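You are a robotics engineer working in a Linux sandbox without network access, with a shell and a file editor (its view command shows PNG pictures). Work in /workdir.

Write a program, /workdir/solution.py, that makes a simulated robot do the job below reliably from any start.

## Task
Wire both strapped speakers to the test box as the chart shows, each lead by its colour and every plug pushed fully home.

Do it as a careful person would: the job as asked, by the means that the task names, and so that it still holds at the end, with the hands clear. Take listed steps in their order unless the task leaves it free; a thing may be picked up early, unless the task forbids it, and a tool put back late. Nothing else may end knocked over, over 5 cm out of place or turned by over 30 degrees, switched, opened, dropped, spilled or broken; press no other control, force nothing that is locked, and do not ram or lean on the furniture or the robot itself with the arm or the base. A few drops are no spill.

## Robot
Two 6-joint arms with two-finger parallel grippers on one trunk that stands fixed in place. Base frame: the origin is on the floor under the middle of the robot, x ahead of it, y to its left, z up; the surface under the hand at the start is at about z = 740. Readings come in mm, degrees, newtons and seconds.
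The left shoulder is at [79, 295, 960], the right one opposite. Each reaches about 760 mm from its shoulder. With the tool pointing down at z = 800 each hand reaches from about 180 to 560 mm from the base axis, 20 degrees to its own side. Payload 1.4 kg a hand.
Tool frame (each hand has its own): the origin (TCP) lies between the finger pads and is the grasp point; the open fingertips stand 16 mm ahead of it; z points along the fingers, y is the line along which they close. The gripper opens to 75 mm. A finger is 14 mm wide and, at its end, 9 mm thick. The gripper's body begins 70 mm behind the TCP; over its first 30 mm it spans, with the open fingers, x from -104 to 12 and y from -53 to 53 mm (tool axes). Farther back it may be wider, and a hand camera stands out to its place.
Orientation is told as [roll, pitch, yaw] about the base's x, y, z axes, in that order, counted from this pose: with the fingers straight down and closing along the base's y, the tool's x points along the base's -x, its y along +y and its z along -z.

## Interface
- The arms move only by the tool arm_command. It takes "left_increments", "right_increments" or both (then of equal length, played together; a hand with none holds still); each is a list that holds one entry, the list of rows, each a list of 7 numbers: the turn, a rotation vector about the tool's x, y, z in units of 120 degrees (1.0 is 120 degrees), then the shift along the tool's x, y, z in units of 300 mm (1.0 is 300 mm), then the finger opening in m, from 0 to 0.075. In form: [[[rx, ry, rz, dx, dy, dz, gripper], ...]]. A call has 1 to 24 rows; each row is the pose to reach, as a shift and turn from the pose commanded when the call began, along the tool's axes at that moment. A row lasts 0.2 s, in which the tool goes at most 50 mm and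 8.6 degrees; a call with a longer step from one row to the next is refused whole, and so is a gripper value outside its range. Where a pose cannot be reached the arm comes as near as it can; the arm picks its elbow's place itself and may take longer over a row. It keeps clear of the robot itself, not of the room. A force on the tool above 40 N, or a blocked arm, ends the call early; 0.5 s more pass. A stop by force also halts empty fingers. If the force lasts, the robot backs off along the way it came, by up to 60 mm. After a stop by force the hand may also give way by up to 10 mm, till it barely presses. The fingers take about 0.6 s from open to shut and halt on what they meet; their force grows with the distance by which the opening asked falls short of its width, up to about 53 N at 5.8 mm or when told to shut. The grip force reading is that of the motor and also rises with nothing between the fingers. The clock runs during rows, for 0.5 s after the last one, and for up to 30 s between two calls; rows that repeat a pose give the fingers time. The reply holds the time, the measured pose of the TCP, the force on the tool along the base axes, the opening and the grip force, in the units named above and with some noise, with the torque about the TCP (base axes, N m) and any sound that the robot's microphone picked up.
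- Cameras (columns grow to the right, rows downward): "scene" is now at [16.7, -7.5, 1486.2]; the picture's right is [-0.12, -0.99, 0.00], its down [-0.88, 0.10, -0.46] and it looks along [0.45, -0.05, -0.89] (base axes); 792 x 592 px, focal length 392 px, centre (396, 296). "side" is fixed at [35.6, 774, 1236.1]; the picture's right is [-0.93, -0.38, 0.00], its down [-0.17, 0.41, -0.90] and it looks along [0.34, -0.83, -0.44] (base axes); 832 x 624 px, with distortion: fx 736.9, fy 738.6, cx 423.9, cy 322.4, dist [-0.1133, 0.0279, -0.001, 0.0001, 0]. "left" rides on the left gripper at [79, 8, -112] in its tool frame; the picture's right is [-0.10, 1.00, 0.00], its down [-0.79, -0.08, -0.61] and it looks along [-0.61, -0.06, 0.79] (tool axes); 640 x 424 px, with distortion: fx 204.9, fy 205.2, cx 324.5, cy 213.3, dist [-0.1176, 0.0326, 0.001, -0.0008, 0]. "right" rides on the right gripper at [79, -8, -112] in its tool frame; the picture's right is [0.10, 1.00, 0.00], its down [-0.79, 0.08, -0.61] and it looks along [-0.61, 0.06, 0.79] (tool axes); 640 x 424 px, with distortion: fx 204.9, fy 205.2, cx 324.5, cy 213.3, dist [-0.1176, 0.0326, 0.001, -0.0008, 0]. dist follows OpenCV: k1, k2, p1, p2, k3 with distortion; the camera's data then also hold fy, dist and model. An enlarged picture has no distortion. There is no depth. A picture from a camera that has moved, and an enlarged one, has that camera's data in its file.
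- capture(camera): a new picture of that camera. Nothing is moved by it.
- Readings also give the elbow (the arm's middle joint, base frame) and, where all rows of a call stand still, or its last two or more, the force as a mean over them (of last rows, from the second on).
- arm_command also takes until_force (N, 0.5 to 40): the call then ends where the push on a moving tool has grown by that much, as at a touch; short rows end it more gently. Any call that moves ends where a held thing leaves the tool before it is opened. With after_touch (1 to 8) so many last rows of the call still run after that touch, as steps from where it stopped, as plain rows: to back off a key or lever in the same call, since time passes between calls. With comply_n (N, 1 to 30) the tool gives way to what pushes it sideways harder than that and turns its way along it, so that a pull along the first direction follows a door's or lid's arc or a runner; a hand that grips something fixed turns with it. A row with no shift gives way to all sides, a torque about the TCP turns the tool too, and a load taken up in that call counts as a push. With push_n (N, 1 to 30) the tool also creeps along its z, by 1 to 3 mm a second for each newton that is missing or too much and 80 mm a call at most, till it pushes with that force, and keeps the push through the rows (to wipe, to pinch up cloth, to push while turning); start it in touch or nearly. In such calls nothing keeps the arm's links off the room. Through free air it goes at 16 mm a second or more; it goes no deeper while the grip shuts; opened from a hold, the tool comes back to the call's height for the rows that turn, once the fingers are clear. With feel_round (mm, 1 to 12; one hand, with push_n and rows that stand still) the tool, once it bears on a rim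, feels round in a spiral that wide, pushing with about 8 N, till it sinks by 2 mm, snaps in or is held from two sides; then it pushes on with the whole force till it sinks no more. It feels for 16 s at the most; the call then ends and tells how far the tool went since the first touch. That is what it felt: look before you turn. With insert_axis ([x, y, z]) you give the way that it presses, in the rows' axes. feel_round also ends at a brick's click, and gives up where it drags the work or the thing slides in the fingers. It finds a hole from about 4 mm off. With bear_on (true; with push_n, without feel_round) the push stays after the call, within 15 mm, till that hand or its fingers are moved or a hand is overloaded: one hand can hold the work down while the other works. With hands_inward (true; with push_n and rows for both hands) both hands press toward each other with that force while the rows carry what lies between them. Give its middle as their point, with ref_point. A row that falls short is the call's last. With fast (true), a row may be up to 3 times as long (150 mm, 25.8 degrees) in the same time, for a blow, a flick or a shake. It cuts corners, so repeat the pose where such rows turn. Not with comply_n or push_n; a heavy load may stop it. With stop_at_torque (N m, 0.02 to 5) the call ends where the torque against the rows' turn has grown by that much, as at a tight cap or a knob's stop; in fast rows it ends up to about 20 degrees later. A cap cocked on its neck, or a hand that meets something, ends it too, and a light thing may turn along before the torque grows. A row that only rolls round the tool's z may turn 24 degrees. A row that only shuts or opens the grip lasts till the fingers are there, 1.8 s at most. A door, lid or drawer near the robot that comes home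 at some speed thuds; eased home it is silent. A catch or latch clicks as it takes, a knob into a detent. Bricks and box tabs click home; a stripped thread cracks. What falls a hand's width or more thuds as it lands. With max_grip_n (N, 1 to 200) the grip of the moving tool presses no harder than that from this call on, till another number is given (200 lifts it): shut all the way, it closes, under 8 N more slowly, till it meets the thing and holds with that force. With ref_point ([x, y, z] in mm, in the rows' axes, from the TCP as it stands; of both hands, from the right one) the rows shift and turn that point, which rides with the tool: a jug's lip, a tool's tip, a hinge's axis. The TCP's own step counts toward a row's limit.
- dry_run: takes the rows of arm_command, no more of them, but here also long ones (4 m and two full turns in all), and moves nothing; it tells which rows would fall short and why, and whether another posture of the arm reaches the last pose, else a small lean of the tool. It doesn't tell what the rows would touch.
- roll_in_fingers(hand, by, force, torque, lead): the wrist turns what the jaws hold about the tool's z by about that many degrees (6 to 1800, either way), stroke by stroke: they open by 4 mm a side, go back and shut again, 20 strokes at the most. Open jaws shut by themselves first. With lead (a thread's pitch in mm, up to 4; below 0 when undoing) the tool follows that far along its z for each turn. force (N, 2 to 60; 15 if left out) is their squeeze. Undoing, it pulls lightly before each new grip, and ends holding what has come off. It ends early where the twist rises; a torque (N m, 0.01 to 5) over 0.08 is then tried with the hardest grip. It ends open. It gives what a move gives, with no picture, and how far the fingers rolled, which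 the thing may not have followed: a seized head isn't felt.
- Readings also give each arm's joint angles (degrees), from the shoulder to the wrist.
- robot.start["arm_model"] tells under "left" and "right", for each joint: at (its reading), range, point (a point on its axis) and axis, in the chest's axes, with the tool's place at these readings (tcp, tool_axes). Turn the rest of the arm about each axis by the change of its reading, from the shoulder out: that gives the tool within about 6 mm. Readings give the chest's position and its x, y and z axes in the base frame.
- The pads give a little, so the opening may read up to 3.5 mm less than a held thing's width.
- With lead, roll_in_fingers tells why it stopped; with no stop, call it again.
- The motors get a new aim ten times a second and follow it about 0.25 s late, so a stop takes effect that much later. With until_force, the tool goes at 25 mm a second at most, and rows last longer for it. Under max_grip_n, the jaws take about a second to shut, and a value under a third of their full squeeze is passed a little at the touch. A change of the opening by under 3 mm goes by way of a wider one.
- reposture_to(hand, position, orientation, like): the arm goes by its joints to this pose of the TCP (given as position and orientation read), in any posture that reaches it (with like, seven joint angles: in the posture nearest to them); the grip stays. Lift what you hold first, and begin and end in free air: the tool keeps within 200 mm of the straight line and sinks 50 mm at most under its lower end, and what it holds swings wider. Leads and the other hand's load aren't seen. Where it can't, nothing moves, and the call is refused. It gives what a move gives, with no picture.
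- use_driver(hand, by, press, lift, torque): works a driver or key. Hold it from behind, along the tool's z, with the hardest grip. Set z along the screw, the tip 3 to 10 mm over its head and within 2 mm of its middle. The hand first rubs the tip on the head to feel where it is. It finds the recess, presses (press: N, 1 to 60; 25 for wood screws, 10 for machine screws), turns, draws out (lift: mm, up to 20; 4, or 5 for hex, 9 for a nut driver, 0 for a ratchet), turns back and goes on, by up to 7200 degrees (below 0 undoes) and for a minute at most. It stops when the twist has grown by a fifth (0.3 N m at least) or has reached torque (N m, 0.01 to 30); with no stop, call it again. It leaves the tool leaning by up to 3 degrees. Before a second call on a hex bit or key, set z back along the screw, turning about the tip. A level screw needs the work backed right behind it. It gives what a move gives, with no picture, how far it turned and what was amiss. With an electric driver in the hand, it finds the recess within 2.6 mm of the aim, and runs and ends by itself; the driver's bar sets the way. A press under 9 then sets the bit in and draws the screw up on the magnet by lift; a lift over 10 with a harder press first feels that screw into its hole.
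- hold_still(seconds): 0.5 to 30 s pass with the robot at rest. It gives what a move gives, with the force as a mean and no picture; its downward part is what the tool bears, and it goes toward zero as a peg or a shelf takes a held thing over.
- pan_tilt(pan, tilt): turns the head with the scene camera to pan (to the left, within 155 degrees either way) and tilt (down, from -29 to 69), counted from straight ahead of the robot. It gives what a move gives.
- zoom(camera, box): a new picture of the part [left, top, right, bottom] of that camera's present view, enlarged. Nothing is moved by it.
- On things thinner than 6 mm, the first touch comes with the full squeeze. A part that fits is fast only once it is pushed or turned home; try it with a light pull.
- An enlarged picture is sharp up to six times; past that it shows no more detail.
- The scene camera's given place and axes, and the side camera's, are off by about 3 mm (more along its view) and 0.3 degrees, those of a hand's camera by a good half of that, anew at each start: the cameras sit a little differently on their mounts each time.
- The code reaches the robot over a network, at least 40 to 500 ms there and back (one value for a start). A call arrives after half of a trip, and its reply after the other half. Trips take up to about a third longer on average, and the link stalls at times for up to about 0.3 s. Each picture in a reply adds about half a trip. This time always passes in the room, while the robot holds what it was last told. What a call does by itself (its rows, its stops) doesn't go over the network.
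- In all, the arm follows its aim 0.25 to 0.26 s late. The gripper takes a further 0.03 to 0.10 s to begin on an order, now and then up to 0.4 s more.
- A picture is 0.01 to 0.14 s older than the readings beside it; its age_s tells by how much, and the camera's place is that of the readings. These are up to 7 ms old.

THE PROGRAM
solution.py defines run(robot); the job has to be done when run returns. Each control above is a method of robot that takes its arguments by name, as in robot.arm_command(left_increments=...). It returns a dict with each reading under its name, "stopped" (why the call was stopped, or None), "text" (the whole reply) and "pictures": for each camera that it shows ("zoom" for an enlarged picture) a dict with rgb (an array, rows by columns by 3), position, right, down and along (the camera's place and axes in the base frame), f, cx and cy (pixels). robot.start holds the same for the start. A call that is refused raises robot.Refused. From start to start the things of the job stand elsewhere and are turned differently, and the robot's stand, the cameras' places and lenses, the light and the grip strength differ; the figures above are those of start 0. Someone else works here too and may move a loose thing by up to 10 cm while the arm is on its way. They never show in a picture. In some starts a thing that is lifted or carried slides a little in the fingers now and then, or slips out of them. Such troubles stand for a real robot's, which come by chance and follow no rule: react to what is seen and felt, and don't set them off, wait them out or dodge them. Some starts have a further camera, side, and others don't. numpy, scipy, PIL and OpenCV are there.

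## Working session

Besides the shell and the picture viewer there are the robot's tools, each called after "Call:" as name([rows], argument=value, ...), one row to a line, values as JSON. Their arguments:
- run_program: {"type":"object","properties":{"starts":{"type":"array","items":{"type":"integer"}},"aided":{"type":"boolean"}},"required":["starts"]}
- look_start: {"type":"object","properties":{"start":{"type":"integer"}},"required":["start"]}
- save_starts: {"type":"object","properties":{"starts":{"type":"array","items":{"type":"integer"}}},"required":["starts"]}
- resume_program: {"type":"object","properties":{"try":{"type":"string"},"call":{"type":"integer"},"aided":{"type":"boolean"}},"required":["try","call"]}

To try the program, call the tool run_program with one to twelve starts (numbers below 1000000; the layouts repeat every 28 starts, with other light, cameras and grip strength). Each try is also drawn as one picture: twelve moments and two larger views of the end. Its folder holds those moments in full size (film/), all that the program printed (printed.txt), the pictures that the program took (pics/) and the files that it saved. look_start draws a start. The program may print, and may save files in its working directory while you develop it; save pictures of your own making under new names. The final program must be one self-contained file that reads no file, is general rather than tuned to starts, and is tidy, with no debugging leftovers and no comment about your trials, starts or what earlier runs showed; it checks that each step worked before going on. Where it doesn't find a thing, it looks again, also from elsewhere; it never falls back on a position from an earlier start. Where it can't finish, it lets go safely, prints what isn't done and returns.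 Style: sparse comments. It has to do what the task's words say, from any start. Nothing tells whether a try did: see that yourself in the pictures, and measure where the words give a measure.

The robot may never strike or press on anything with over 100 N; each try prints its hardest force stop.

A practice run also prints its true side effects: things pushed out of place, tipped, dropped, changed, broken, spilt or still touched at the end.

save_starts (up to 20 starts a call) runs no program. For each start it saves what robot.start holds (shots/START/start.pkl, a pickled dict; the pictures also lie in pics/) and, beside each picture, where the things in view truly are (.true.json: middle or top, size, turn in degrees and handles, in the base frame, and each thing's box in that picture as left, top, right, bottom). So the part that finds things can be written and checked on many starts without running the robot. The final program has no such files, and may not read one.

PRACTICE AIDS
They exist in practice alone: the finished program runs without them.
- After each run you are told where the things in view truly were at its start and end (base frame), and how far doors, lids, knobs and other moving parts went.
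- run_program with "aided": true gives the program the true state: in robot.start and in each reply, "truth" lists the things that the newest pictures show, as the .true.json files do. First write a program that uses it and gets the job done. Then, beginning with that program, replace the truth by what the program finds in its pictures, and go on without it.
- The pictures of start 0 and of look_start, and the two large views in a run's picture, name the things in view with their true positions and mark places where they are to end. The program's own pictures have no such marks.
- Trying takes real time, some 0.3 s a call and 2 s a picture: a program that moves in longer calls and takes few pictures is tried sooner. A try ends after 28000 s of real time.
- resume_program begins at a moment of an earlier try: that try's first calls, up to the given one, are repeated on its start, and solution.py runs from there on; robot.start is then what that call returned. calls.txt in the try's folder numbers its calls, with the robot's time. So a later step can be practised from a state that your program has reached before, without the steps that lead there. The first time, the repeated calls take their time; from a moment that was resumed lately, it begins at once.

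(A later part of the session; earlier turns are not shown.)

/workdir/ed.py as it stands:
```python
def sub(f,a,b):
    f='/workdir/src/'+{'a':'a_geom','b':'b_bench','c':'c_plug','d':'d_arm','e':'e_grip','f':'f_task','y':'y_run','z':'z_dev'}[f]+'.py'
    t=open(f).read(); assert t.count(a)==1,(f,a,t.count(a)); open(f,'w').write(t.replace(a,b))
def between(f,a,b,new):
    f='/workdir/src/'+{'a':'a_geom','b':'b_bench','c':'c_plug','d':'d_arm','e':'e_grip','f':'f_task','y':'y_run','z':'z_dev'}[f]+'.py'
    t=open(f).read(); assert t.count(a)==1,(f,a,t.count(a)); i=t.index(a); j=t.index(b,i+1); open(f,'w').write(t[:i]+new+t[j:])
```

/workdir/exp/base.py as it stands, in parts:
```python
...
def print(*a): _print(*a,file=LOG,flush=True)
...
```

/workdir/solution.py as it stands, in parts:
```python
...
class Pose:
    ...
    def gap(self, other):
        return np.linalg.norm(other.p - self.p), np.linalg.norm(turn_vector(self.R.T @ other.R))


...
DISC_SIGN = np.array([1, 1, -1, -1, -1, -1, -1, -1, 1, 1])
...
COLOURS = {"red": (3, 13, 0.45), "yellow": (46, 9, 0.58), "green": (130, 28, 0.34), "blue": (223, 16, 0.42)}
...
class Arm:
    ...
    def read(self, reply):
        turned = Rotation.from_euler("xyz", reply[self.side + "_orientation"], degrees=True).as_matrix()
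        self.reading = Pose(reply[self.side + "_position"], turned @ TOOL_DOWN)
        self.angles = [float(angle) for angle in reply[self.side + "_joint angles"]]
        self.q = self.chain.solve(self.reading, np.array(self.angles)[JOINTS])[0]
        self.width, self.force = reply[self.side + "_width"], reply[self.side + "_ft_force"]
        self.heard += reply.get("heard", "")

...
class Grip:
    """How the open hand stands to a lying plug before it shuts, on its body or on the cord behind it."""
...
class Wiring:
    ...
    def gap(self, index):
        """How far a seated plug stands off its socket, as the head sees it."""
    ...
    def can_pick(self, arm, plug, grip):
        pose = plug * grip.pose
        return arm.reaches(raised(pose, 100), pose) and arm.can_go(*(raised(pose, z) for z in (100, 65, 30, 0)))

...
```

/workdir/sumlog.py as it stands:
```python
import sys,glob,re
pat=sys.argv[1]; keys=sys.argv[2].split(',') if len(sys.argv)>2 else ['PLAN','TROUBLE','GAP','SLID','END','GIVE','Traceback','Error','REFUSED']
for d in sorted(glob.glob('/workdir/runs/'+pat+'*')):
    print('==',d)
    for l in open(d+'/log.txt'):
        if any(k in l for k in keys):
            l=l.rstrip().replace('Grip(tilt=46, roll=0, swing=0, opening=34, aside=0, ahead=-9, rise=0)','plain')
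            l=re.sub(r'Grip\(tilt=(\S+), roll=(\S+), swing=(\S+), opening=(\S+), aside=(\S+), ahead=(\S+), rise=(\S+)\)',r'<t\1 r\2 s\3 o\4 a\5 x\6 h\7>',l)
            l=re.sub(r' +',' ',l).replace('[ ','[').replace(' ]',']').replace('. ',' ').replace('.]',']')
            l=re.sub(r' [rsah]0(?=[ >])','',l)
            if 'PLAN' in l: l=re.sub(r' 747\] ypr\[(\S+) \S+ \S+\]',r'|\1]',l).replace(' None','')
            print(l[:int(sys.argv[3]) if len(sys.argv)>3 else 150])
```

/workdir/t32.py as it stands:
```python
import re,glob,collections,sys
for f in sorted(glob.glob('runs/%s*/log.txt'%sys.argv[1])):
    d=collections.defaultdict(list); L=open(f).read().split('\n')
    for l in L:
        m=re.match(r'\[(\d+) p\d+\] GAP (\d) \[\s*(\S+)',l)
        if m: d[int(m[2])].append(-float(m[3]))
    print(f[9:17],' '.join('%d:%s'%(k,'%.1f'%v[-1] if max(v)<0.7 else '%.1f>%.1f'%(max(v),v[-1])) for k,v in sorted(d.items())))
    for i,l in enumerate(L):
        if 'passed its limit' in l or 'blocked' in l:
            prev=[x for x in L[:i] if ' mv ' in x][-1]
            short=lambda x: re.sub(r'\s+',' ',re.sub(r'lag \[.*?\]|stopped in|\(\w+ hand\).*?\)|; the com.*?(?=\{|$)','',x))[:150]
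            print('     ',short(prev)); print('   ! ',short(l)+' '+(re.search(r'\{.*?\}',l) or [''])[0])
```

Call:
run_program(starts=[210,211,212,213,215,217,218,219,220,221,222,223])

```text
start 210: the program ran to its end; ended at 628 s after 553 calls; force stops 0; side effects: none; picture: runs/030_start210/film.png
truly, at the start (base frame, mm): green audio lead middle [221.0, -282.0, 741.0]; green audio plug middle [275.0, -117.0, 747.0], turned -19.0 degrees; green audio plug middle [315.0, -136.0, 747.0], turned -26.0 degrees; blue audio lead middle [299.0, 102.0, 743.0]; blue audio plug middle [391.0, -48.0, 747.0], turned 118.0 degrees; blue audio plug middle [423.0, -17.0, 747.0], turned -30.0 degrees; red power lead middle [323.0, 197.0, 743.0]; red power plug middle [245.0, 44.0, 747.0], turned -108.0 degrees; red power plug middle [287.0, 30.0, 747.0], turned 8.0 degrees; yellow power lead middle [419.0, -344.0, 743.0]; yellow power plug middle [408.0, -173.0, 747.0], turned 101.0 degrees; yellow power plug middle [452.0, -176.0, 747.0], turned 131.0 degrees
truly, at the end (base frame, mm): green audio lead middle [333.0, 87.0, 758.0]; green audio plug middle [488.0, 243.0, 788.0], turned 82.0 degrees; green audio plug middle [488.0, -25.0, 788.0], turned -85.0 degrees; blue audio lead middle [381.0, -65.0, 760.0]; blue audio plug middle [488.0, -305.0, 788.0], turned -173.0 degrees; blue audio plug middle [488.0, 65.0, 788.0], turned -115.0 degrees; red power lead middle [343.0, 50.0, 757.0]; red power plug middle [486.0, -85.0, 788.0], turned -71.0 degrees; red power plug middle [486.0, 187.0, 788.0], turned -105.0 degrees; yellow power lead middle [401.0, -344.0, 772.0]; yellow power plug middle [485.0, -365.0, 788.0], turned 120.0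 degrees; yellow power plug middle [486.0, -175.0, 788.0], turned -90.0 degrees
All eight plugs are home.

start 211: the program ran to its end; ended at 907 s after 727 calls; force stops 0; side effects: none; picture: runs/030_start211/film.png
truly, at the start (base frame, mm): green audio lead middle [423.0, -119.0, 743.0]; green audio plug middle [312.0, 16.0, 747.0], turned -140.0 degrees; green audio plug middle [351.0, 37.0, 747.0], turned -157.0 degrees; blue audio lead middle [506.0, 324.0, 743.0]; blue audio plug middle [448.0, 160.0, 747.0], turned -69.0 degrees; blue audio plug middle [491.0, 151.0, 747.0], turned -72.0 degrees; red power lead middle [300.0, 324.0, 743.0]; red power plug middle [308.0, 153.0, 747.0], turned 61.0 degrees; red power plug middle [351.0, 161.0, 747.0], turned 60.0 degrees; yellow power lead middle [477.0, -200.0, 744.0]; yellow power plug middle [474.0, -30.0, 747.0], turned -96.0 degrees; yellow power plug middle [517.0, -31.0, 747.0], turned -75.0 degrees
truly, at the end (base frame, mm): green audio lead middle [433.0, 126.0, 764.0]; green audio plug middle [538.0, 343.0, 788.0], turned -101.0 degrees; green audio plug middle [538.0, 75.0, 788.0], turned -75.0 degrees; blue audio lead middle [397.0, -19.0, 758.0]; blue audio plug middle [538.0, -205.0, 788.0], turned 133.0 degrees; blue audio plug middle [538.0, 165.0, 788.0], turned -102.0 degrees; red power lead middle [383.0, 154.0, 756.0]; red power plug middle [536.0, 15.0, 788.0], turned -93.0 degrees; red power plug middle [536.0, 287.0, 788.0], turned -146.0 degrees; yellow power lead middle [401.0, -127.0, 758.0]; yellow power plug middle [535.0, -265.0, 788.0], turned 172.0 degrees; yellow power plug middle [536.0, -75.0, 788.0], turned -139.0 degrees
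All eight plugs are home.

start 212: the program ran to its end; ended at 673 s after 589 calls; force stops 0; side effects: none; picture: runs/030_start212/film.png
truly, at the start (base frame, mm): green audio lead middle [151.0, -307.0, 732.0]; green audio plug middle [219.0, -149.0, 747.0], turned -71.0 degrees; green audio plug middle [257.0, -172.0, 747.0], turned -34.0 degrees; blue audio lead middle [233.0, 195.0, 743.0]; blue audio plug middle [323.0, 46.0, 747.0], turned 124.0 degrees; blue audio plug middle [358.0, 73.0, 747.0], turned -30.0 degrees; red power lead middle [330.0, 242.0, 744.0]; red power plug middle [229.0, 104.0, 747.0], turned -117.0 degrees; red power plug middle [269.0, 82.0, 747.0], turned -120.0 degrees; yellow power lead middle [309.0, -270.0, 743.0]; yellow power plug middle [323.0, -99.0, 747.0], turned 93.0 degrees; yellow power plug middle [366.0, -108.0, 747.0], turned 123.0 degrees
truly, at the end (base frame, mm): green audio lead middle [292.0, 123.0, 758.0]; green audio plug middle [438.0, 293.0, 788.0], turned 7.0 degrees; green audio plug middle [438.0, 25.0, 788.0], turned 83.0 degrees; blue audio lead middle [316.0, -47.0, 762.0]; blue audio plug middle [438.0, -255.0, 788.0], turned -95.0 degrees; blue audio plug middle [438.0, 115.0, 788.0], turned -111.0 degrees; red power lead middle [299.0, 54.0, 758.0]; red power plug middle [436.0, -35.0, 788.0], turned -126.0 degrees; red power plug middle [436.0, 237.0, 788.0], turned -172.0 degrees; yellow power lead middle [334.0, -135.0, 766.0]; yellow power plug middle [436.0, -125.0, 788.0], turned 59.0 degrees; yellow power plug middle [436.0, -315.0, 788.0], turned 7.0 degrees
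All eight plugs are home.

start 213: the program ran to its end; ended at 1434 s after 1423 calls; force stops 1, the hardest at 40 N; side effects: none; picture: runs/030_start213/film.png
truly, at the start (base frame, mm): green audio lead middle [187.0, -297.0, 743.0]; green audio plug middle [209.0, -118.0, 747.0], turned 76.0 degrees; green audio plug middle [235.0, -140.0, 747.0], turned 66.0 degrees; blue audio lead middle [407.0, 376.0, 743.0]; blue audio plug middle [365.0, 207.0, 747.0], turned -64.0 degrees; blue audio plug middle [408.0, 202.0, 747.0], turned -67.0 degrees; red power lead middle [179.0, 170.0, 741.0]; red power plug middle [261.0, 20.0, 747.0], turned -162.0 degrees; red power plug middle [297.0, 46.0, 747.0], turned -154.0 degrees; yellow power lead middle [294.0, -167.0, 743.0]; yellow power plug middle [360.0, -14.0, 747.0], turned 158.0 degrees; yellow power plug middle [402.0, -29.0, 747.0], turned 83.0 degrees
truly, at the end (base frame, mm): green audio lead middle [332.0, 143.0, 762.0]; green audio plug middle [438.0, 75.0, 788.0], turned -89.0 degrees; green audio plug middle [438.0, 343.0, 788.0], turned -74.0 degrees; blue audio lead middle [328.0, -15.0, 757.0]; blue audio plug middle [438.0, 165.0, 788.0], turned -128.0 degrees; blue audio plug middle [438.0, -205.0, 788.0], turned -148.0 degrees; red power lead middle [369.0, 86.0, 776.0]; red power plug middle [436.0, 287.0, 788.0], turned 163.0 degrees; red power plug middle [436.0, 15.0, 788.0], turned -158.0 degrees; yellow power lead middle [385.0, -70.0, 791.0]; yellow power plug middle [436.0, -75.0, 789.0], turned -90.0 degrees; yellow power plug middle [436.0, -265.0, 788.0], turned 69.0 degrees
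Trying again: another lead hung on the green plug
Trying again: another lead hung on the yellow plug
Trying again: another lead hung on the yellow plug
Trying again: another lead hung on the green plug
Trying again: another lead hung on the green plug
Trying again: the left arm was stopped: out of reach
Trying again: another lead hung on the green plug
Trying again: another lead hung on the green plug
All eight plugs are home.

start 215: the program ran to its end; ended at 859 s after 787 calls; force stops 0; side effects: none; picture: runs/030_start215/film.png
truly, at the start (base frame, mm): green audio lead middle [192.0, -355.0, 723.0]; green audio plug middle [261.0, -199.0, 747.0], turned -112.0 degrees; green audio plug middle [298.0, -224.0, 747.0], turned -56.0 degrees; blue audio lead middle [458.0, 118.0, 743.0]; blue audio plug middle [418.0, -45.0, 747.0], turned 72.0 degrees; blue audio plug middle [460.0, -58.0, 747.0], turned 70.0 degrees; red power lead middle [367.0, 103.0, 743.0]; red power plug middle [312.0, -59.0, 747.0], turned 39.0 degrees; red power plug middle [355.0, -68.0, 747.0], turned 38.0 degrees; yellow power lead middle [467.0, -426.0, 743.0]; yellow power plug middle [416.0, -262.0, 747.0], turned 114.0 degrees; yellow power plug middle [459.0, -254.0, 747.0], turned 145.0 degrees
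truly, at the end (base frame, mm): green audio lead middle [334.0, 34.0, 758.0]; green audio plug middle [488.0, 193.0, 788.0], turned 107.0 degrees; green audio plug middle [488.0, -75.0, 788.0], turned -82.0 degrees; blue audio lead middle [359.0, -132.0, 763.0]; blue audio plug middle [488.0, 15.0, 788.0], turned -101.0 degrees; blue audio plug middle [488.0, -355.0, 788.0], turned 23.0 degrees; red power lead middle [348.0, -8.0, 759.0]; red power plug middle [486.0, -135.0, 788.0], turned -155.0 degrees; red power plug middle [486.0, 137.0, 788.0], turned -99.0 degrees; yellow power lead middle [405.0, -371.0, 760.0]; yellow power plug middle [486.0, -225.0, 788.0], turned 179.0 degrees; yellow power plug middle [486.0, -415.0, 788.0], turned 80.0 degrees; radio module middle [-25.0, 580.0, 760.0], turned 0.0 degrees
Trying again: the red plug doesn't enter 5 V
All eight plugs are home.

start 217: the program ran to its end; ended at 716 s after 668 calls; force stops 1, the hardest at 40 N; side effects: none; picture: runs/030_start217/film.png
truly, at the start (base frame, mm): green audio lead middle [414.0, -285.0, 743.0]; green audio plug middle [322.0, -138.0, 747.0], turned -31.0 degrees; green audio plug middle [363.0, -119.0, 747.0], turned -31.0 degrees; blue audio lead middle [455.0, 358.0, 743.0]; blue audio plug middle [416.0, 207.0, 747.0], turned -74.0 degrees; blue audio plug middle [452.0, 182.0, 747.0], turned 79.0 degrees; red power lead middle [363.0, 263.0, 743.0]; red power plug middle [389.0, 102.0, 747.0], turned 79.0 degrees; red power plug middle [433.0, 103.0, 747.0], turned 108.0 degrees; yellow power lead middle [506.0, -74.0, 743.0]; yellow power plug middle [471.0, 85.0, 747.0], turned 111.0 degrees; yellow power plug middle [513.0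, 99.0, 747.0], turned 104.0 degrees
truly, at the end (base frame, mm): green audio lead middle [386.0, 180.0, 757.0]; green audio plug middle [538.0, 343.0, 788.0], turned -139.0 degrees; green audio plug middle [538.0, 75.0, 788.0], turned -88.0 degrees; blue audio lead middle [441.0, -6.0, 768.0]; blue audio plug middle [538.0, -205.0, 788.0], turned 90.0 degrees; blue audio plug middle [538.0, 165.0, 788.0], turned -96.0 degrees; red power lead middle [400.0, 128.0, 760.0]; red power plug middle [536.0, 15.0, 788.0], turned -96.0 degrees; red power plug middle [536.0, 287.0, 788.0], turned 21.0 degrees; yellow power lead middle [424.0, -88.0, 776.0]; yellow power plug middle [536.0, -75.0, 788.0], turned -121.0 degrees; yellow power plug middle [536.0, -265.0, 788.0], turned 79.0 degrees
All eight plugs are home.

start 218: the program ran to its end; ended at 612 s after 525 calls; force stops 0; side effects: none; picture: runs/030_start218/film.png
truly, at the start (base frame, mm): green audio lead middle [249.0, -163.0, 729.0]; green audio plug middle [327.0, -10.0, 747.0], turned -82.0 degrees; green audio plug middle [363.0, -36.0, 747.0], turned -46.0 degrees; blue audio lead middle [473.0, 316.0, 743.0]; blue audio plug middle [425.0, 149.0, 747.0], turned -66.0 degrees; blue audio plug middle [469.0, 142.0, 747.0], turned -69.0 degrees; red power lead middle [365.0, 235.0, 743.0]; red power plug middle [328.0, 68.0, 747.0], turned 45.0 degrees; red power plug middle [372.0, 64.0, 747.0], turned 45.0 degrees; yellow power lead middle [365.0, -164.0, 743.0]; yellow power plug middle [426.0, -4.0, 747.0], turned 71.0 degrees; yellow power plug middle [465.0, -25.0, 747.0], turned 101.0 degrees
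truly, at the end (base frame, mm): green audio lead middle [402.0, 248.0, 760.0]; green audio plug middle [538.0, 393.0, 788.0], turned -104.0 degrees; green audio plug middle [538.0, 125.0, 788.0], turned -65.0 degrees; blue audio lead middle [432.0, 83.0, 761.0]; blue audio plug middle [538.0, -155.0, 788.0], turned 106.0 degrees; blue audio plug middle [538.0, 215.0, 788.0], turned -130.0 degrees; red power lead middle [401.0, 209.0, 758.0]; red power plug middle [536.0, 65.0, 788.0], turned -87.0 degrees; red power plug middle [536.0, 337.0, 788.0], turned 86.0 degrees; yellow power lead middle [375.0, -128.0, 756.0]; yellow power plug middle [536.0, -25.0, 788.0], turned -73.0 degrees; yellow power plug middle [536.0, -215.0, 788.0], turned -147.0 degrees
All eight plugs are home.

start 219: the program ran to its end; ended at 842 s after 598 calls; force stops 0; side effects: none; picture: runs/030_start219/film.png
truly, at the start (base frame, mm): green audio lead middle [277.0, -234.0, 742.0]; green audio plug middle [321.0, -66.0, 747.0], turned -18.0 degrees; green audio plug middle [362.0, -82.0, 747.0], turned -25.0 degrees; blue audio lead middle [433.0, 273.0, 743.0]; blue audio plug middle [448.0, 100.0, 747.0], turned -45.0 degrees; blue audio plug middle [491.0, 109.0, 747.0], turned -48.0 degrees; red power lead middle [355.0, 437.0, 743.0]; red power plug middle [346.0, 266.0, 747.0], turned 55.0 degrees; red power plug middle [390.0, 269.0, 747.0], turned 54.0 degrees; yellow power lead middle [390.0, -174.0, 743.0]; yellow power plug middle [407.0, -3.0, 747.0], turned 91.0 degrees; yellow power plug middle [450.0, -13.0, 747.0], turned 121.0 degrees
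truly, at the end (base frame, mm): green audio lead middle [381.0, 266.0, 759.0]; green audio plug middle [538.0, 393.0, 788.0], turned -9.0 degrees; green audio plug middle [538.0, 125.0, 788.0], turned 85.0 degrees; blue audio lead middle [401.0, 39.0, 757.0]; blue audio plug middle [538.0, -155.0, 788.0], turned 130.0 degrees; blue audio plug middle [538.0, 215.0, 788.0], turned -109.0 degrees; red power lead middle [399.0, 202.0, 759.0]; red power plug middle [536.0, 337.0, 788.0], turned 32.0 degrees; red power plug middle [536.0, 65.0, 788.0], turned -86.0 degrees; yellow power lead middle [386.0, -101.0, 756.0]; yellow power plug middle [536.0, -25.0, 788.0], turned -95.0 degrees; yellow power plug middle [536.0, -215.0, 788.0], turned 24.0 degrees
All eight plugs are home.

start 220: the program ran to its end; ended at 900 s after 734 calls; force stops 1, the hardest at 40 N; side effects: none; picture: runs/030_start220/film.png
truly, at the start (base frame, mm): green audio lead middle [306.0, -287.0, 743.0]; green audio plug middle [284.0, -114.0, 747.0], turned -55.0 degrees; green audio plug middle [328.0, -114.0, 747.0], turned -55.0 degrees; blue audio lead middle [466.0, 231.0, 743.0]; blue audio plug middle [449.0, 58.0, 747.0], turned -55.0 degrees; blue audio plug middle [493.0, 59.0, 747.0], turned -58.0 degrees; red power lead middle [349.0, 240.0, 743.0]; red power plug middle [343.0, 68.0, 747.0], turned 56.0 degrees; red power plug middle [387.0, 73.0, 747.0], turned 55.0 degrees; yellow power lead middle [405.0, -181.0, 743.0]; yellow power plug middle [405.0, -8.0, 747.0], turned 74.0 degrees; yellow power plug middle [441.0, -34.0, 747.0], turned 23.0 degrees
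truly, at the end (base frame, mm): green audio lead middle [385.0, 135.0, 760.0]; green audio plug middle [538.0, 293.0, 788.0], turned 12.0 degrees; green audio plug middle [538.0, 25.0, 788.0], turned 107.0 degrees; blue audio lead middle [397.0, -64.0, 758.0]; blue audio plug middle [538.0, -255.0, 788.0], turned 142.0 degrees; blue audio plug middle [538.0, 115.0, 788.0], turned -105.0 degrees; red power lead middle [383.0, 114.0, 757.0]; red power plug middle [535.0, -35.0, 788.0], turned -61.0 degrees; red power plug middle [536.0, 237.0, 788.0], turned 141.0 degrees; yellow power lead middle [428.0, -268.0, 759.0]; yellow power plug middle [535.0, -315.0, 789.0], turned 168.0 degrees; yellow power plug middle [535.0, -125.0, 788.0], turned -145.0 degrees
Trying again: another lead hung on the red plug
All eight plugs are home.

start 221: the program ran to its end; ended at 700 s after 622 calls; force stops 0; side effects: none; picture: runs/030_start221/film.png
truly, at the start (base frame, mm): green audio lead middle [254.0, -318.0, 743.0]; green audio plug middle [282.0, -147.0, 747.0], turned -71.0 degrees; green audio plug middle [324.0, -159.0, 747.0], turned -72.0 degrees; blue audio lead middle [362.0, 177.0, 743.0]; blue audio plug middle [416.0, 12.0, 747.0], turned -32.0 degrees; blue audio plug middle [456.0, 31.0, 747.0], turned -35.0 degrees; red power lead middle [214.0, 112.0, 741.0]; red power plug middle [235.0, -58.0, 747.0], turned -165.0 degrees; red power plug middle [278.0, -48.0, 747.0], turned -170.0 degrees; yellow power lead middle [399.0, -275.0, 743.0]; yellow power plug middle [371.0, -105.0, 747.0], turned 106.0 degrees; yellow power plug middle [415.0, -104.0, 747.0], turned 137.0 degrees
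truly, at the end (base frame, mm): green audio lead middle [356.0, 1.0, 760.0]; green audio plug middle [488.0, 193.0, 788.0], turned 51.0 degrees; green audio plug middle [488.0, -75.0, 788.0], turned -67.0 degrees; blue audio lead middle [365.0, -126.0, 761.0]; blue audio plug middle [488.0, -355.0, 788.0], turned -117.0 degrees; blue audio plug middle [488.0, 15.0, 788.0], turned -101.0 degrees; red power lead middle [333.0, 6.0, 756.0]; red power plug middle [486.0, -135.0, 788.0], turned 149.0 degrees; red power plug middle [486.0, 137.0, 788.0], turned -126.0 degrees; yellow power lead middle [419.0, -380.0, 758.0]; yellow power plug middle [486.0, -225.0, 789.0], turned -154.0 degrees; yellow power plug middle [486.0, -415.0, 789.0], turned 168.0 degrees; radio module middle [-25.0, 580.0, 760.0], turned 0.0 degrees
All eight plugs are home.

start 222: the program ran to its end; ended at 765 s after 585 calls; force stops 0; side effects: none; picture: runs/030_start222/film.png
truly, at the start (base frame, mm): green audio lead middle [382.0, -279.0, 743.0]; green audio plug middle [324.0, -116.0, 747.0], turned 101.0 degrees; green audio plug middle [354.0, -114.0, 747.0], turned -62.0 degrees; blue audio lead middle [397.0, 360.0, 743.0]; blue audio plug middle [456.0, 196.0, 747.0], turned -54.0 degrees; blue audio plug middle [495.0, 216.0, 747.0], turned 119.0 degrees; red power lead middle [344.0, 228.0, 743.0]; red power plug middle [307.0, 61.0, 747.0], turned -54.0 degrees; red power plug middle [351.0, 56.0, 747.0], turned 84.0 degrees; yellow power lead middle [442.0, -94.0, 743.0]; yellow power plug middle [467.0, 75.0, 747.0], turned -135.0 degrees; yellow power plug middle [509.0, 64.0, 747.0], turned 82.0 degrees
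truly, at the end (base frame, mm): green audio lead middle [466.0, 170.0, 761.0]; green audio plug middle [538.0, 75.0, 788.0], turned 114.0 degrees; green audio plug middle [538.0, 343.0, 788.0], turned 59.0 degrees; blue audio lead middle [431.0, 34.0, 760.0]; blue audio plug middle [538.0, -205.0, 788.0], turned 122.0 degrees; blue audio plug middle [538.0, 165.0, 788.0], turned -117.0 degrees; red power lead middle [389.0, 142.0, 756.0]; red power plug middle [536.0, 15.0, 788.0], turned -81.0 degrees; red power plug middle [535.0, 286.0, 788.0], turned 66.0 degrees; yellow power lead middle [389.0, -164.0, 756.0]; yellow power plug middle [536.0, -75.0, 788.0], turned -100.0 degrees; yellow power plug middle [536.0, -265.0, 788.0], turned 144.0 degrees
All eight plugs are home.

start 223: the program ran to its end; ended at 691 s after 588 calls; force stops 0; side effects: none; picture: runs/030_start223/film.png
truly, at the start (base frame, mm): green audio lead middle [324.0, -302.0, 743.0]; green audio plug middle [265.0, -138.0, 747.0], turned -43.0 degrees; green audio plug middle [308.0, -129.0, 747.0], turned -43.0 degrees; blue audio lead middle [449.0, 207.0, 743.0]; blue audio plug middle [412.0, 38.0, 747.0], turned -62.0 degrees; blue audio plug middle [456.0, 34.0, 747.0], turned -65.0 degrees; red power lead middle [234.0, 107.0, 742.0]; red power plug middle [307.0, -49.0, 747.0], turned -155.0 degrees; red power plug middle [344.0, -25.0, 747.0], turned -158.0 degrees; yellow power lead middle [414.0, -324.0, 743.0]; yellow power plug middle [372.0, -158.0, 747.0], turned 111.0 degrees; yellow power plug middle [416.0, -153.0, 747.0], turned 142.0 degrees
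truly, at the end (base frame, mm): green audio lead middle [359.0, 43.0, 760.0]; green audio plug middle [488.0, 243.0, 788.0], turned 90.0 degrees; green audio plug middle [488.0, -25.0, 788.0], turned -89.0 degrees; blue audio lead middle [382.0, -109.0, 765.0]; blue audio plug middle [488.0, 65.0, 788.0], turned -109.0 degrees; blue audio plug middle [488.0, -305.0, 788.0], turned -109.0 degrees; red power lead middle [333.0, 44.0, 756.0]; red power plug middle [486.0, -85.0, 788.0], turned -60.0 degrees; red power plug middle [486.0, 187.0, 788.0], turned -93.0 degrees; yellow power lead middle [393.0, -315.0, 759.0]; yellow power plug middle [486.0, -175.0, 788.0], turned -138.0 degrees; yellow power plug middle [486.0, -365.0, 788.0], turned 81.0 degrees; radio module middle [-25.0, 630.0, 760.0], turned 0.0 degrees
All eight plugs are home.
```

```bash
cd /workdir; cp -r src src_v10; python sumlog.py 030_start213 PLAN,TROUBLE,DRAW 130 | tail -48; python t32.py 030 | grep -E "^start" | cut -c1-150
```

```text
[181 p47] PLAN blue [359.6 205.1|-76.2] left plain 2
[227 p59] PLAN red [293.4 45|-54.4] left plain 5
[285 p71] PLAN red [257.4 15.5|-38.1] left <t0 o34 x-2> [316.4 -20|-60]
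[312 p78] PLAN red [318.3 -19|-51.7] left plain 1
[366 p90] PLAN green [232.8 -139.9|85.9] right <t46 o25 x-9> 4
[389 p96] TROUBLE another lead hung on the green plug
[420 p98] PLAN blue [287.1 106.1|-98.1] left <t46 o34 x7> [331.4 -180|-15]
[431 p102] DRAW [-8 -54 0] True
[450 p105] PLAN blue [334.5 -179.9|-37.8] right plain 8
[521 p117] PLAN green [231.9 -139|85.1] right <t46 o25 x-2 h5> [346.4 -60|-45]
[536 p122] DRAW [5 55 0] True
[555 p125] PLAN green [351.9 -49.8|-11.8] left <t46 o34 x-9 h5> 0
[639 p141] PLAN green [164 -112.5|-167.8] left <t46 s180 o20 x-34 h0.0> ('TUG', array([319., 138]), array([356., 240., 910]))
[693 p149] PLAN green [169.4 -52.9|-156.6] left <t46 o13 x-106 h0.0> [241.4 -220|-90]
[708 p151] DRAW [27 22 0] True
[746 p157] PLAN green [155.9 -143.4|172.2] left <t46 o13 x-106 h0.0> [286.4 -180|-90]
[761 p159] DRAW [8 34 -0] True
[781 p161] PLAN green [199 -119.5|163.4] left <t46 o20 x-106 h0.0> [241.4 -260|-90]
[797 p163] DRAW [13 32 0] True
[819 p165] PLAN green [208.1 -151|174.2] left <t46 r9 s20 o34 x-2> [271.4 260|75]
[833 p169] DRAW [-53 -13 -0] False
[861 p172] PLAN yellow [216 101.9|-131.4] left <t46 r-9 o34 x7> [256.4 60|-90]
[874 p177] DRAW [-36 -41 -0] False
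[885 p178] TROUBLE another lead hung on the yellow plug
[907 p180] PLAN yellow [216.6 101|-132.4] left <t46 r-9 o25 x7> [256.4 40|-90]
[920 p184] DRAW [-37 -41 -0] False
[931 p185] TROUBLE another lead hung on the yellow plug
[962 p187] PLAN green [337.7 188.8|17.6] left <t46 r-17 s-20 o25 x7> [346.4 260|60]
[973 p191] DRAW [55 -2 -0] False
[984 p192] TROUBLE another lead hung on the green plug
[994 p194] PLAN green [348.6 185.6|3] left <t46 s-20 o50 a9 x-2 h5> [361.4 260|60]
[1028 p202] PLAN green [350.3 213.3|34.4] right <t46 o25 x7> [286.4 240|60]
[1046 p208] DRAW [45 31 -0] False
[1057 p209] TROUBLE another lead hung on the green plug
[1069 p211] PLAN green [346.7 210.4|31.2] left <t46 o25 x-9 h5> 4
[1092 p220] TROUBLE draped
[1093 p220] TROUBLE the left arm was stopped: out of reach
[1111 p222] PLAN green [358.9 -38.3|-53.5] left <t46 o25 x-9 h5> 4
[1137 p229] TROUBLE another lead hung on the green plug
[1145 p231] PLAN green [362.1 -35.7|-55.5] left <t23 o34 x-2> [286.4 -80|-90]
[1172 p238] PLAN green [296.1 -69.5|-108.4] left <t46 o25 x-9> 4
[1199 p245] TROUBLE another lead hung on the green plug
[1218 p247] PLAN green [306.3 -66.2|-105.1] left <t46 o34 x-9 h5> 4
[1231 p251] DRAW [-14 -53 0] True
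[1268 p259] PLAN yellow [249.3 90.5|155.9] right <t23 o13 x-34 h0.0> [301.4 140|75]
[1286 p261] DRAW [32 -14 -0] False
[1301 p263] PLAN yellow [289.6 135.3|85.7] right plain 7
[1318 p269] DRAW [4 55 0] True
start210 0:0.8>0.1 1:0.3 2:0.1 4:-0.2 5:0.0 7:-0.1 8:0.6 9:0.5
start211 0:0.1 1:0.5 2:0.1 4:0.6 5:0.2 7:-0.0 8:0.1 9:0.2
start212 0:0.2 1:0.3 2:0.0 4:-0.2 5:0.3 7:0.3 8:-0.2 9:0.7>0.7
start213 0:1.1>-0.0 1:0.4 2:-0.3 4:-0.2 5:0.3 7:0.0 8:-0.8 9:3.8>-0.0
start215 0:-0.1 1:-0.0 2:0.1 4:-0.2 5:0.1 7:0.0 8:0.4 9:0.5
start217 0:-0.1 1:0.5 2:0.2 4:0.4 5:-0.1 7:0.0 8:0.8>-0.3 9:-0.0
start218 0:-0.1 1:0.4 2:0.4 4:0.4 5:0.2 7:0.3 8:0.1 9:0.6
start219 0:-0.2 1:0.4 2:-0.2 4:-0.5 5:0.0 7:1.0>0.0 8:-0.1 9:0.4
start220 0:0.2 1:0.5 2:0.2 4:1.9>-0.2 5:0.0 7:0.3 8:0.1 9:1.1>0.1
start221 0:0.0 1:0.1 2:0.0 4:0.1 5:0.4 7:-0.1 8:0.4 9:0.2
start222 0:-0.1 1:0.5 2:0.2 4:-0.0 5:0.0 7:0.2 8:-0.3 9:0.2
start223 0:-0.1 1:0.3 2:-0.1 4:-0.1 5:0.1 7:-0.2 8:0.2 9:0.4
```

```bash
cd /workdir && cat build.py && python build.py final && grep -n -E "note|#dev|pstr|traceback|open\(|pickle|truth" solution.py; echo ---; awk 'length>120 {print FILENAME": "NR": "length}' solution.py; echo ---; python -m pyflakes solution.py 2>&1 | head; python - <<'E'
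import ast,re,collections
src=open('/workdir/solution.py').read(); tree=ast.parse(src)
words=collections.Counter(re.findall(r'[A-Za-z_]\w*',src))
for n in ast.walk(tree):
    names=[]
    if isinstance(n,(ast.FunctionDef,ast.ClassDef)): names=[n.name]
    elif isinstance(n,ast.Name) and isinstance(n.ctx,ast.Store): names=[n.id]
    elif isinstance(n,ast.Attribute) and isinstance(n.ctx,ast.Store): names=[n.attr]
    elif isinstance(n,ast.alias): names=[n.name]
    for k in names:
        if words[k]<2 and not k.startswith('__'): print('unused',k,n.lineno if hasattr(n,'lineno') else '')
for f in ast.walk(tree):
    if isinstance(f,ast.FunctionDef):
        st={n.id for n in ast.walk(f) if isinstance(n,ast.Name) and isinstance(n.ctx,ast.Store)}|{a.arg for a in f.args.args}
        ld={n.id for n in ast.walk(f) if isinstance(n,ast.Name) and isinstance(n.ctx,ast.Load)}
        if st-ld-{'_','self'}: print('local unused',f.name,st-ld)
E
grep -n "#" solution.py | cut -c1-150
```

```text
import sys,glob
mode=sys.argv[1]
t=''.join(open(f).read() for f in sorted(glob.glob('/workdir/src/[a-y]_*.py')))
if mode=='final':
    t=''.join(l for l in t.splitlines(True) if not l.rstrip().endswith('#dev')).rstrip()+'\n'
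else:
    t+=open('/workdir/src/z_dev.py').read()
    if mode!='dev': t+=open(f'/workdir/exp/{mode}.py').read()
compile(t,'s','exec')
open('/workdir/solution.py','w').write(t); print(len(t.splitlines()),'lines')
1755 lines
---
solution.py: 353: 121
solution.py: 958: 125
solution.py: 1122: 122
solution.py: 1285: 122
---
python3.13: No module named pyflakes
unused numpy 10
local unused level_plugs {'count', '_'}
20:# ---------------------------------------------------------------- geometry
138:# ---------------------------------------------------------------- sockets
290:    # To first order a wrong camera pose bends the row like this; keep the largest set that agrees.
319:# ---------------------------------------------------------------- plugs
321:# Hue, its tolerance and the least saturation of each lead's colour.
440:        # Seen at a low angle, the plug's top mirrors what lies ahead and loses its colour.
551:# ---------------------------------------------------------------- arms
556:# How far the readings may be off: joint zeros, joint play, the wrist's seat, the base, sag.
849:# ---------------------------------------------------------------- grips and free room
1012:# ---------------------------------------------------------------- the job
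1017:EDGEWISE = 16.8  # A wider grip holds the plug across its diagonal.
1067:    # ------------------------------------------------------------ looking
1180:            # Nothing lies deeper than flush: such a fit has taken the socket's ring for the plug's edge.
1184:    # ------------------------------------------------------------ planning
1257:                # Once let go, the plug swings part of the way into line with its cord and slides back a little.
1397:    # ------------------------------------------------------------ handling
1694:    # ------------------------------------------------------------ the whole job
```

```bash
cd /workdir && for n in 353 958 1122 1285; do sed -n "${n}p" solution.py; done; grep -n "labels, count = ndimage.label((depth" solution.py; sed -n 1,20p solution.py; grep -n -B3 -A3 -P '^\s+(if|for|else|try|except).*:\s*$' solution.py | awk 'p~/:[[:space:]]*$/ && $0~/^[0-9]+-$/ {print p} {p=$0}' | head; grep -n -P '\n\n\n\n' solution.py | head -3; python - <<'E'
import re
t=open('/workdir/solution.py').read()
print([t[:m.start()].count('\n') for m in re.finditer(r'\n\n\n\n',t)], [t[:m.start()].count('\n') for m in re.finditer(r'\n\n\n +\S',t)], t[-420:])
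E
```

```text
        if sorted(chart.values()) == sorted(2 * list(COLOURS)) and all(i in chart for i in np.nonzero(DISC_SIGN > 0)[0]):
        self.cords = {colour: plane[ndimage.uniform_filter(layer, 5) > 0.3][::4, :2] for colour, layer in self.leads.items()}
                if score > least and on_table and len(plugs) < wanted and all(plug.gap(other)[0] > 12 for other in plugs):
                cost += min(sum(1.5 * (not self.can_pick(taker, pose, Grip())) for pose in poses[1:]) for taker in takers)
500:    labels, count = ndimage.label((depth > 4.0) & (ndimage.uniform_filter(own, 15) > 0.35))
"""Wire two speakers to a test box as the chart shows.

Lengths are in mm, angles in degrees, places in the robot's base frame.
"""
import functools
import itertools
from dataclasses import dataclass, replace

import cv2
import numpy as np
from scipy import ndimage
from scipy.optimize import least_squares
from scipy.spatial import ConvexHull, QhullError
from scipy.spatial.transform import Rotation

UP = np.array([0.0, 0.0, 1.0])
TOOL_DOWN = np.diag([-1.0, 1.0, -1.0])


# ---------------------------------------------------------------- geometry
[] [] r arm in self.arms:
                self.park(arm)


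def run(robot):
    job = Wiring(robot)
    try:
        job.do()
    except job.troubles as trouble:
        print("Giving up:", trouble)
    missing = [f"{colour} in {SOCKETS[index]}" for index, colour in job.chart.items() if index not in job.home]
    print("All eight plugs are home." if job.chart and not missing else f"Not done: {', '.join(missing) or 'all'}")
```

```bash
cd /workdir && python - <<'E'
from ed import *
sub('c','''        if sorted(chart.values()) == sorted(2 * list(COLOURS)) and all(i in chart for i in np.nonzero(DISC_SIGN > 0)[0]):
''','''        speakers_wired = all(index in chart for index in np.nonzero(DISC_SIGN > 0)[0])
        if speakers_wired and sorted(chart.values()) == sorted(2 * list(COLOURS)):
''')
sub('c','labels, count = ndimage.label((depth > 4.0)','labels, _ = ndimage.label((depth > 4.0)')
sub('e','''[::4, :2] for colour, layer in self.leads.items()}''','''[::4, :2]
                      for colour, layer in self.leads.items()}''')
sub('f','''                if score > least and on_table and len(plugs) < wanted and all(plug.gap(other)[0] > 12 for other in plugs):
''','''                new = all(plug.gap(other)[0] > 12 for other in plugs)
                if score > least and on_table and new and len(plugs) < wanted:
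''')
sub('f','''                cost += min(sum(1.5 * (not self.can_pick(taker, pose, Grip())) for pose in poses[1:]) for taker in takers)
''','''                cost += 1.5 * min(sum(not self.can_pick(taker, pose, Grip()) for pose in poses[1:]) for taker in takers)
''')
E
python build.py final; awk 'length>120 {print NR": "length}' solution.py; cp -r src src_v11; cp solution.py final_v11.py; md5sum solution.py
```

```text
1758 lines
fee7262b33d0d9c0afc495f6c112f9e1  solution.py
```

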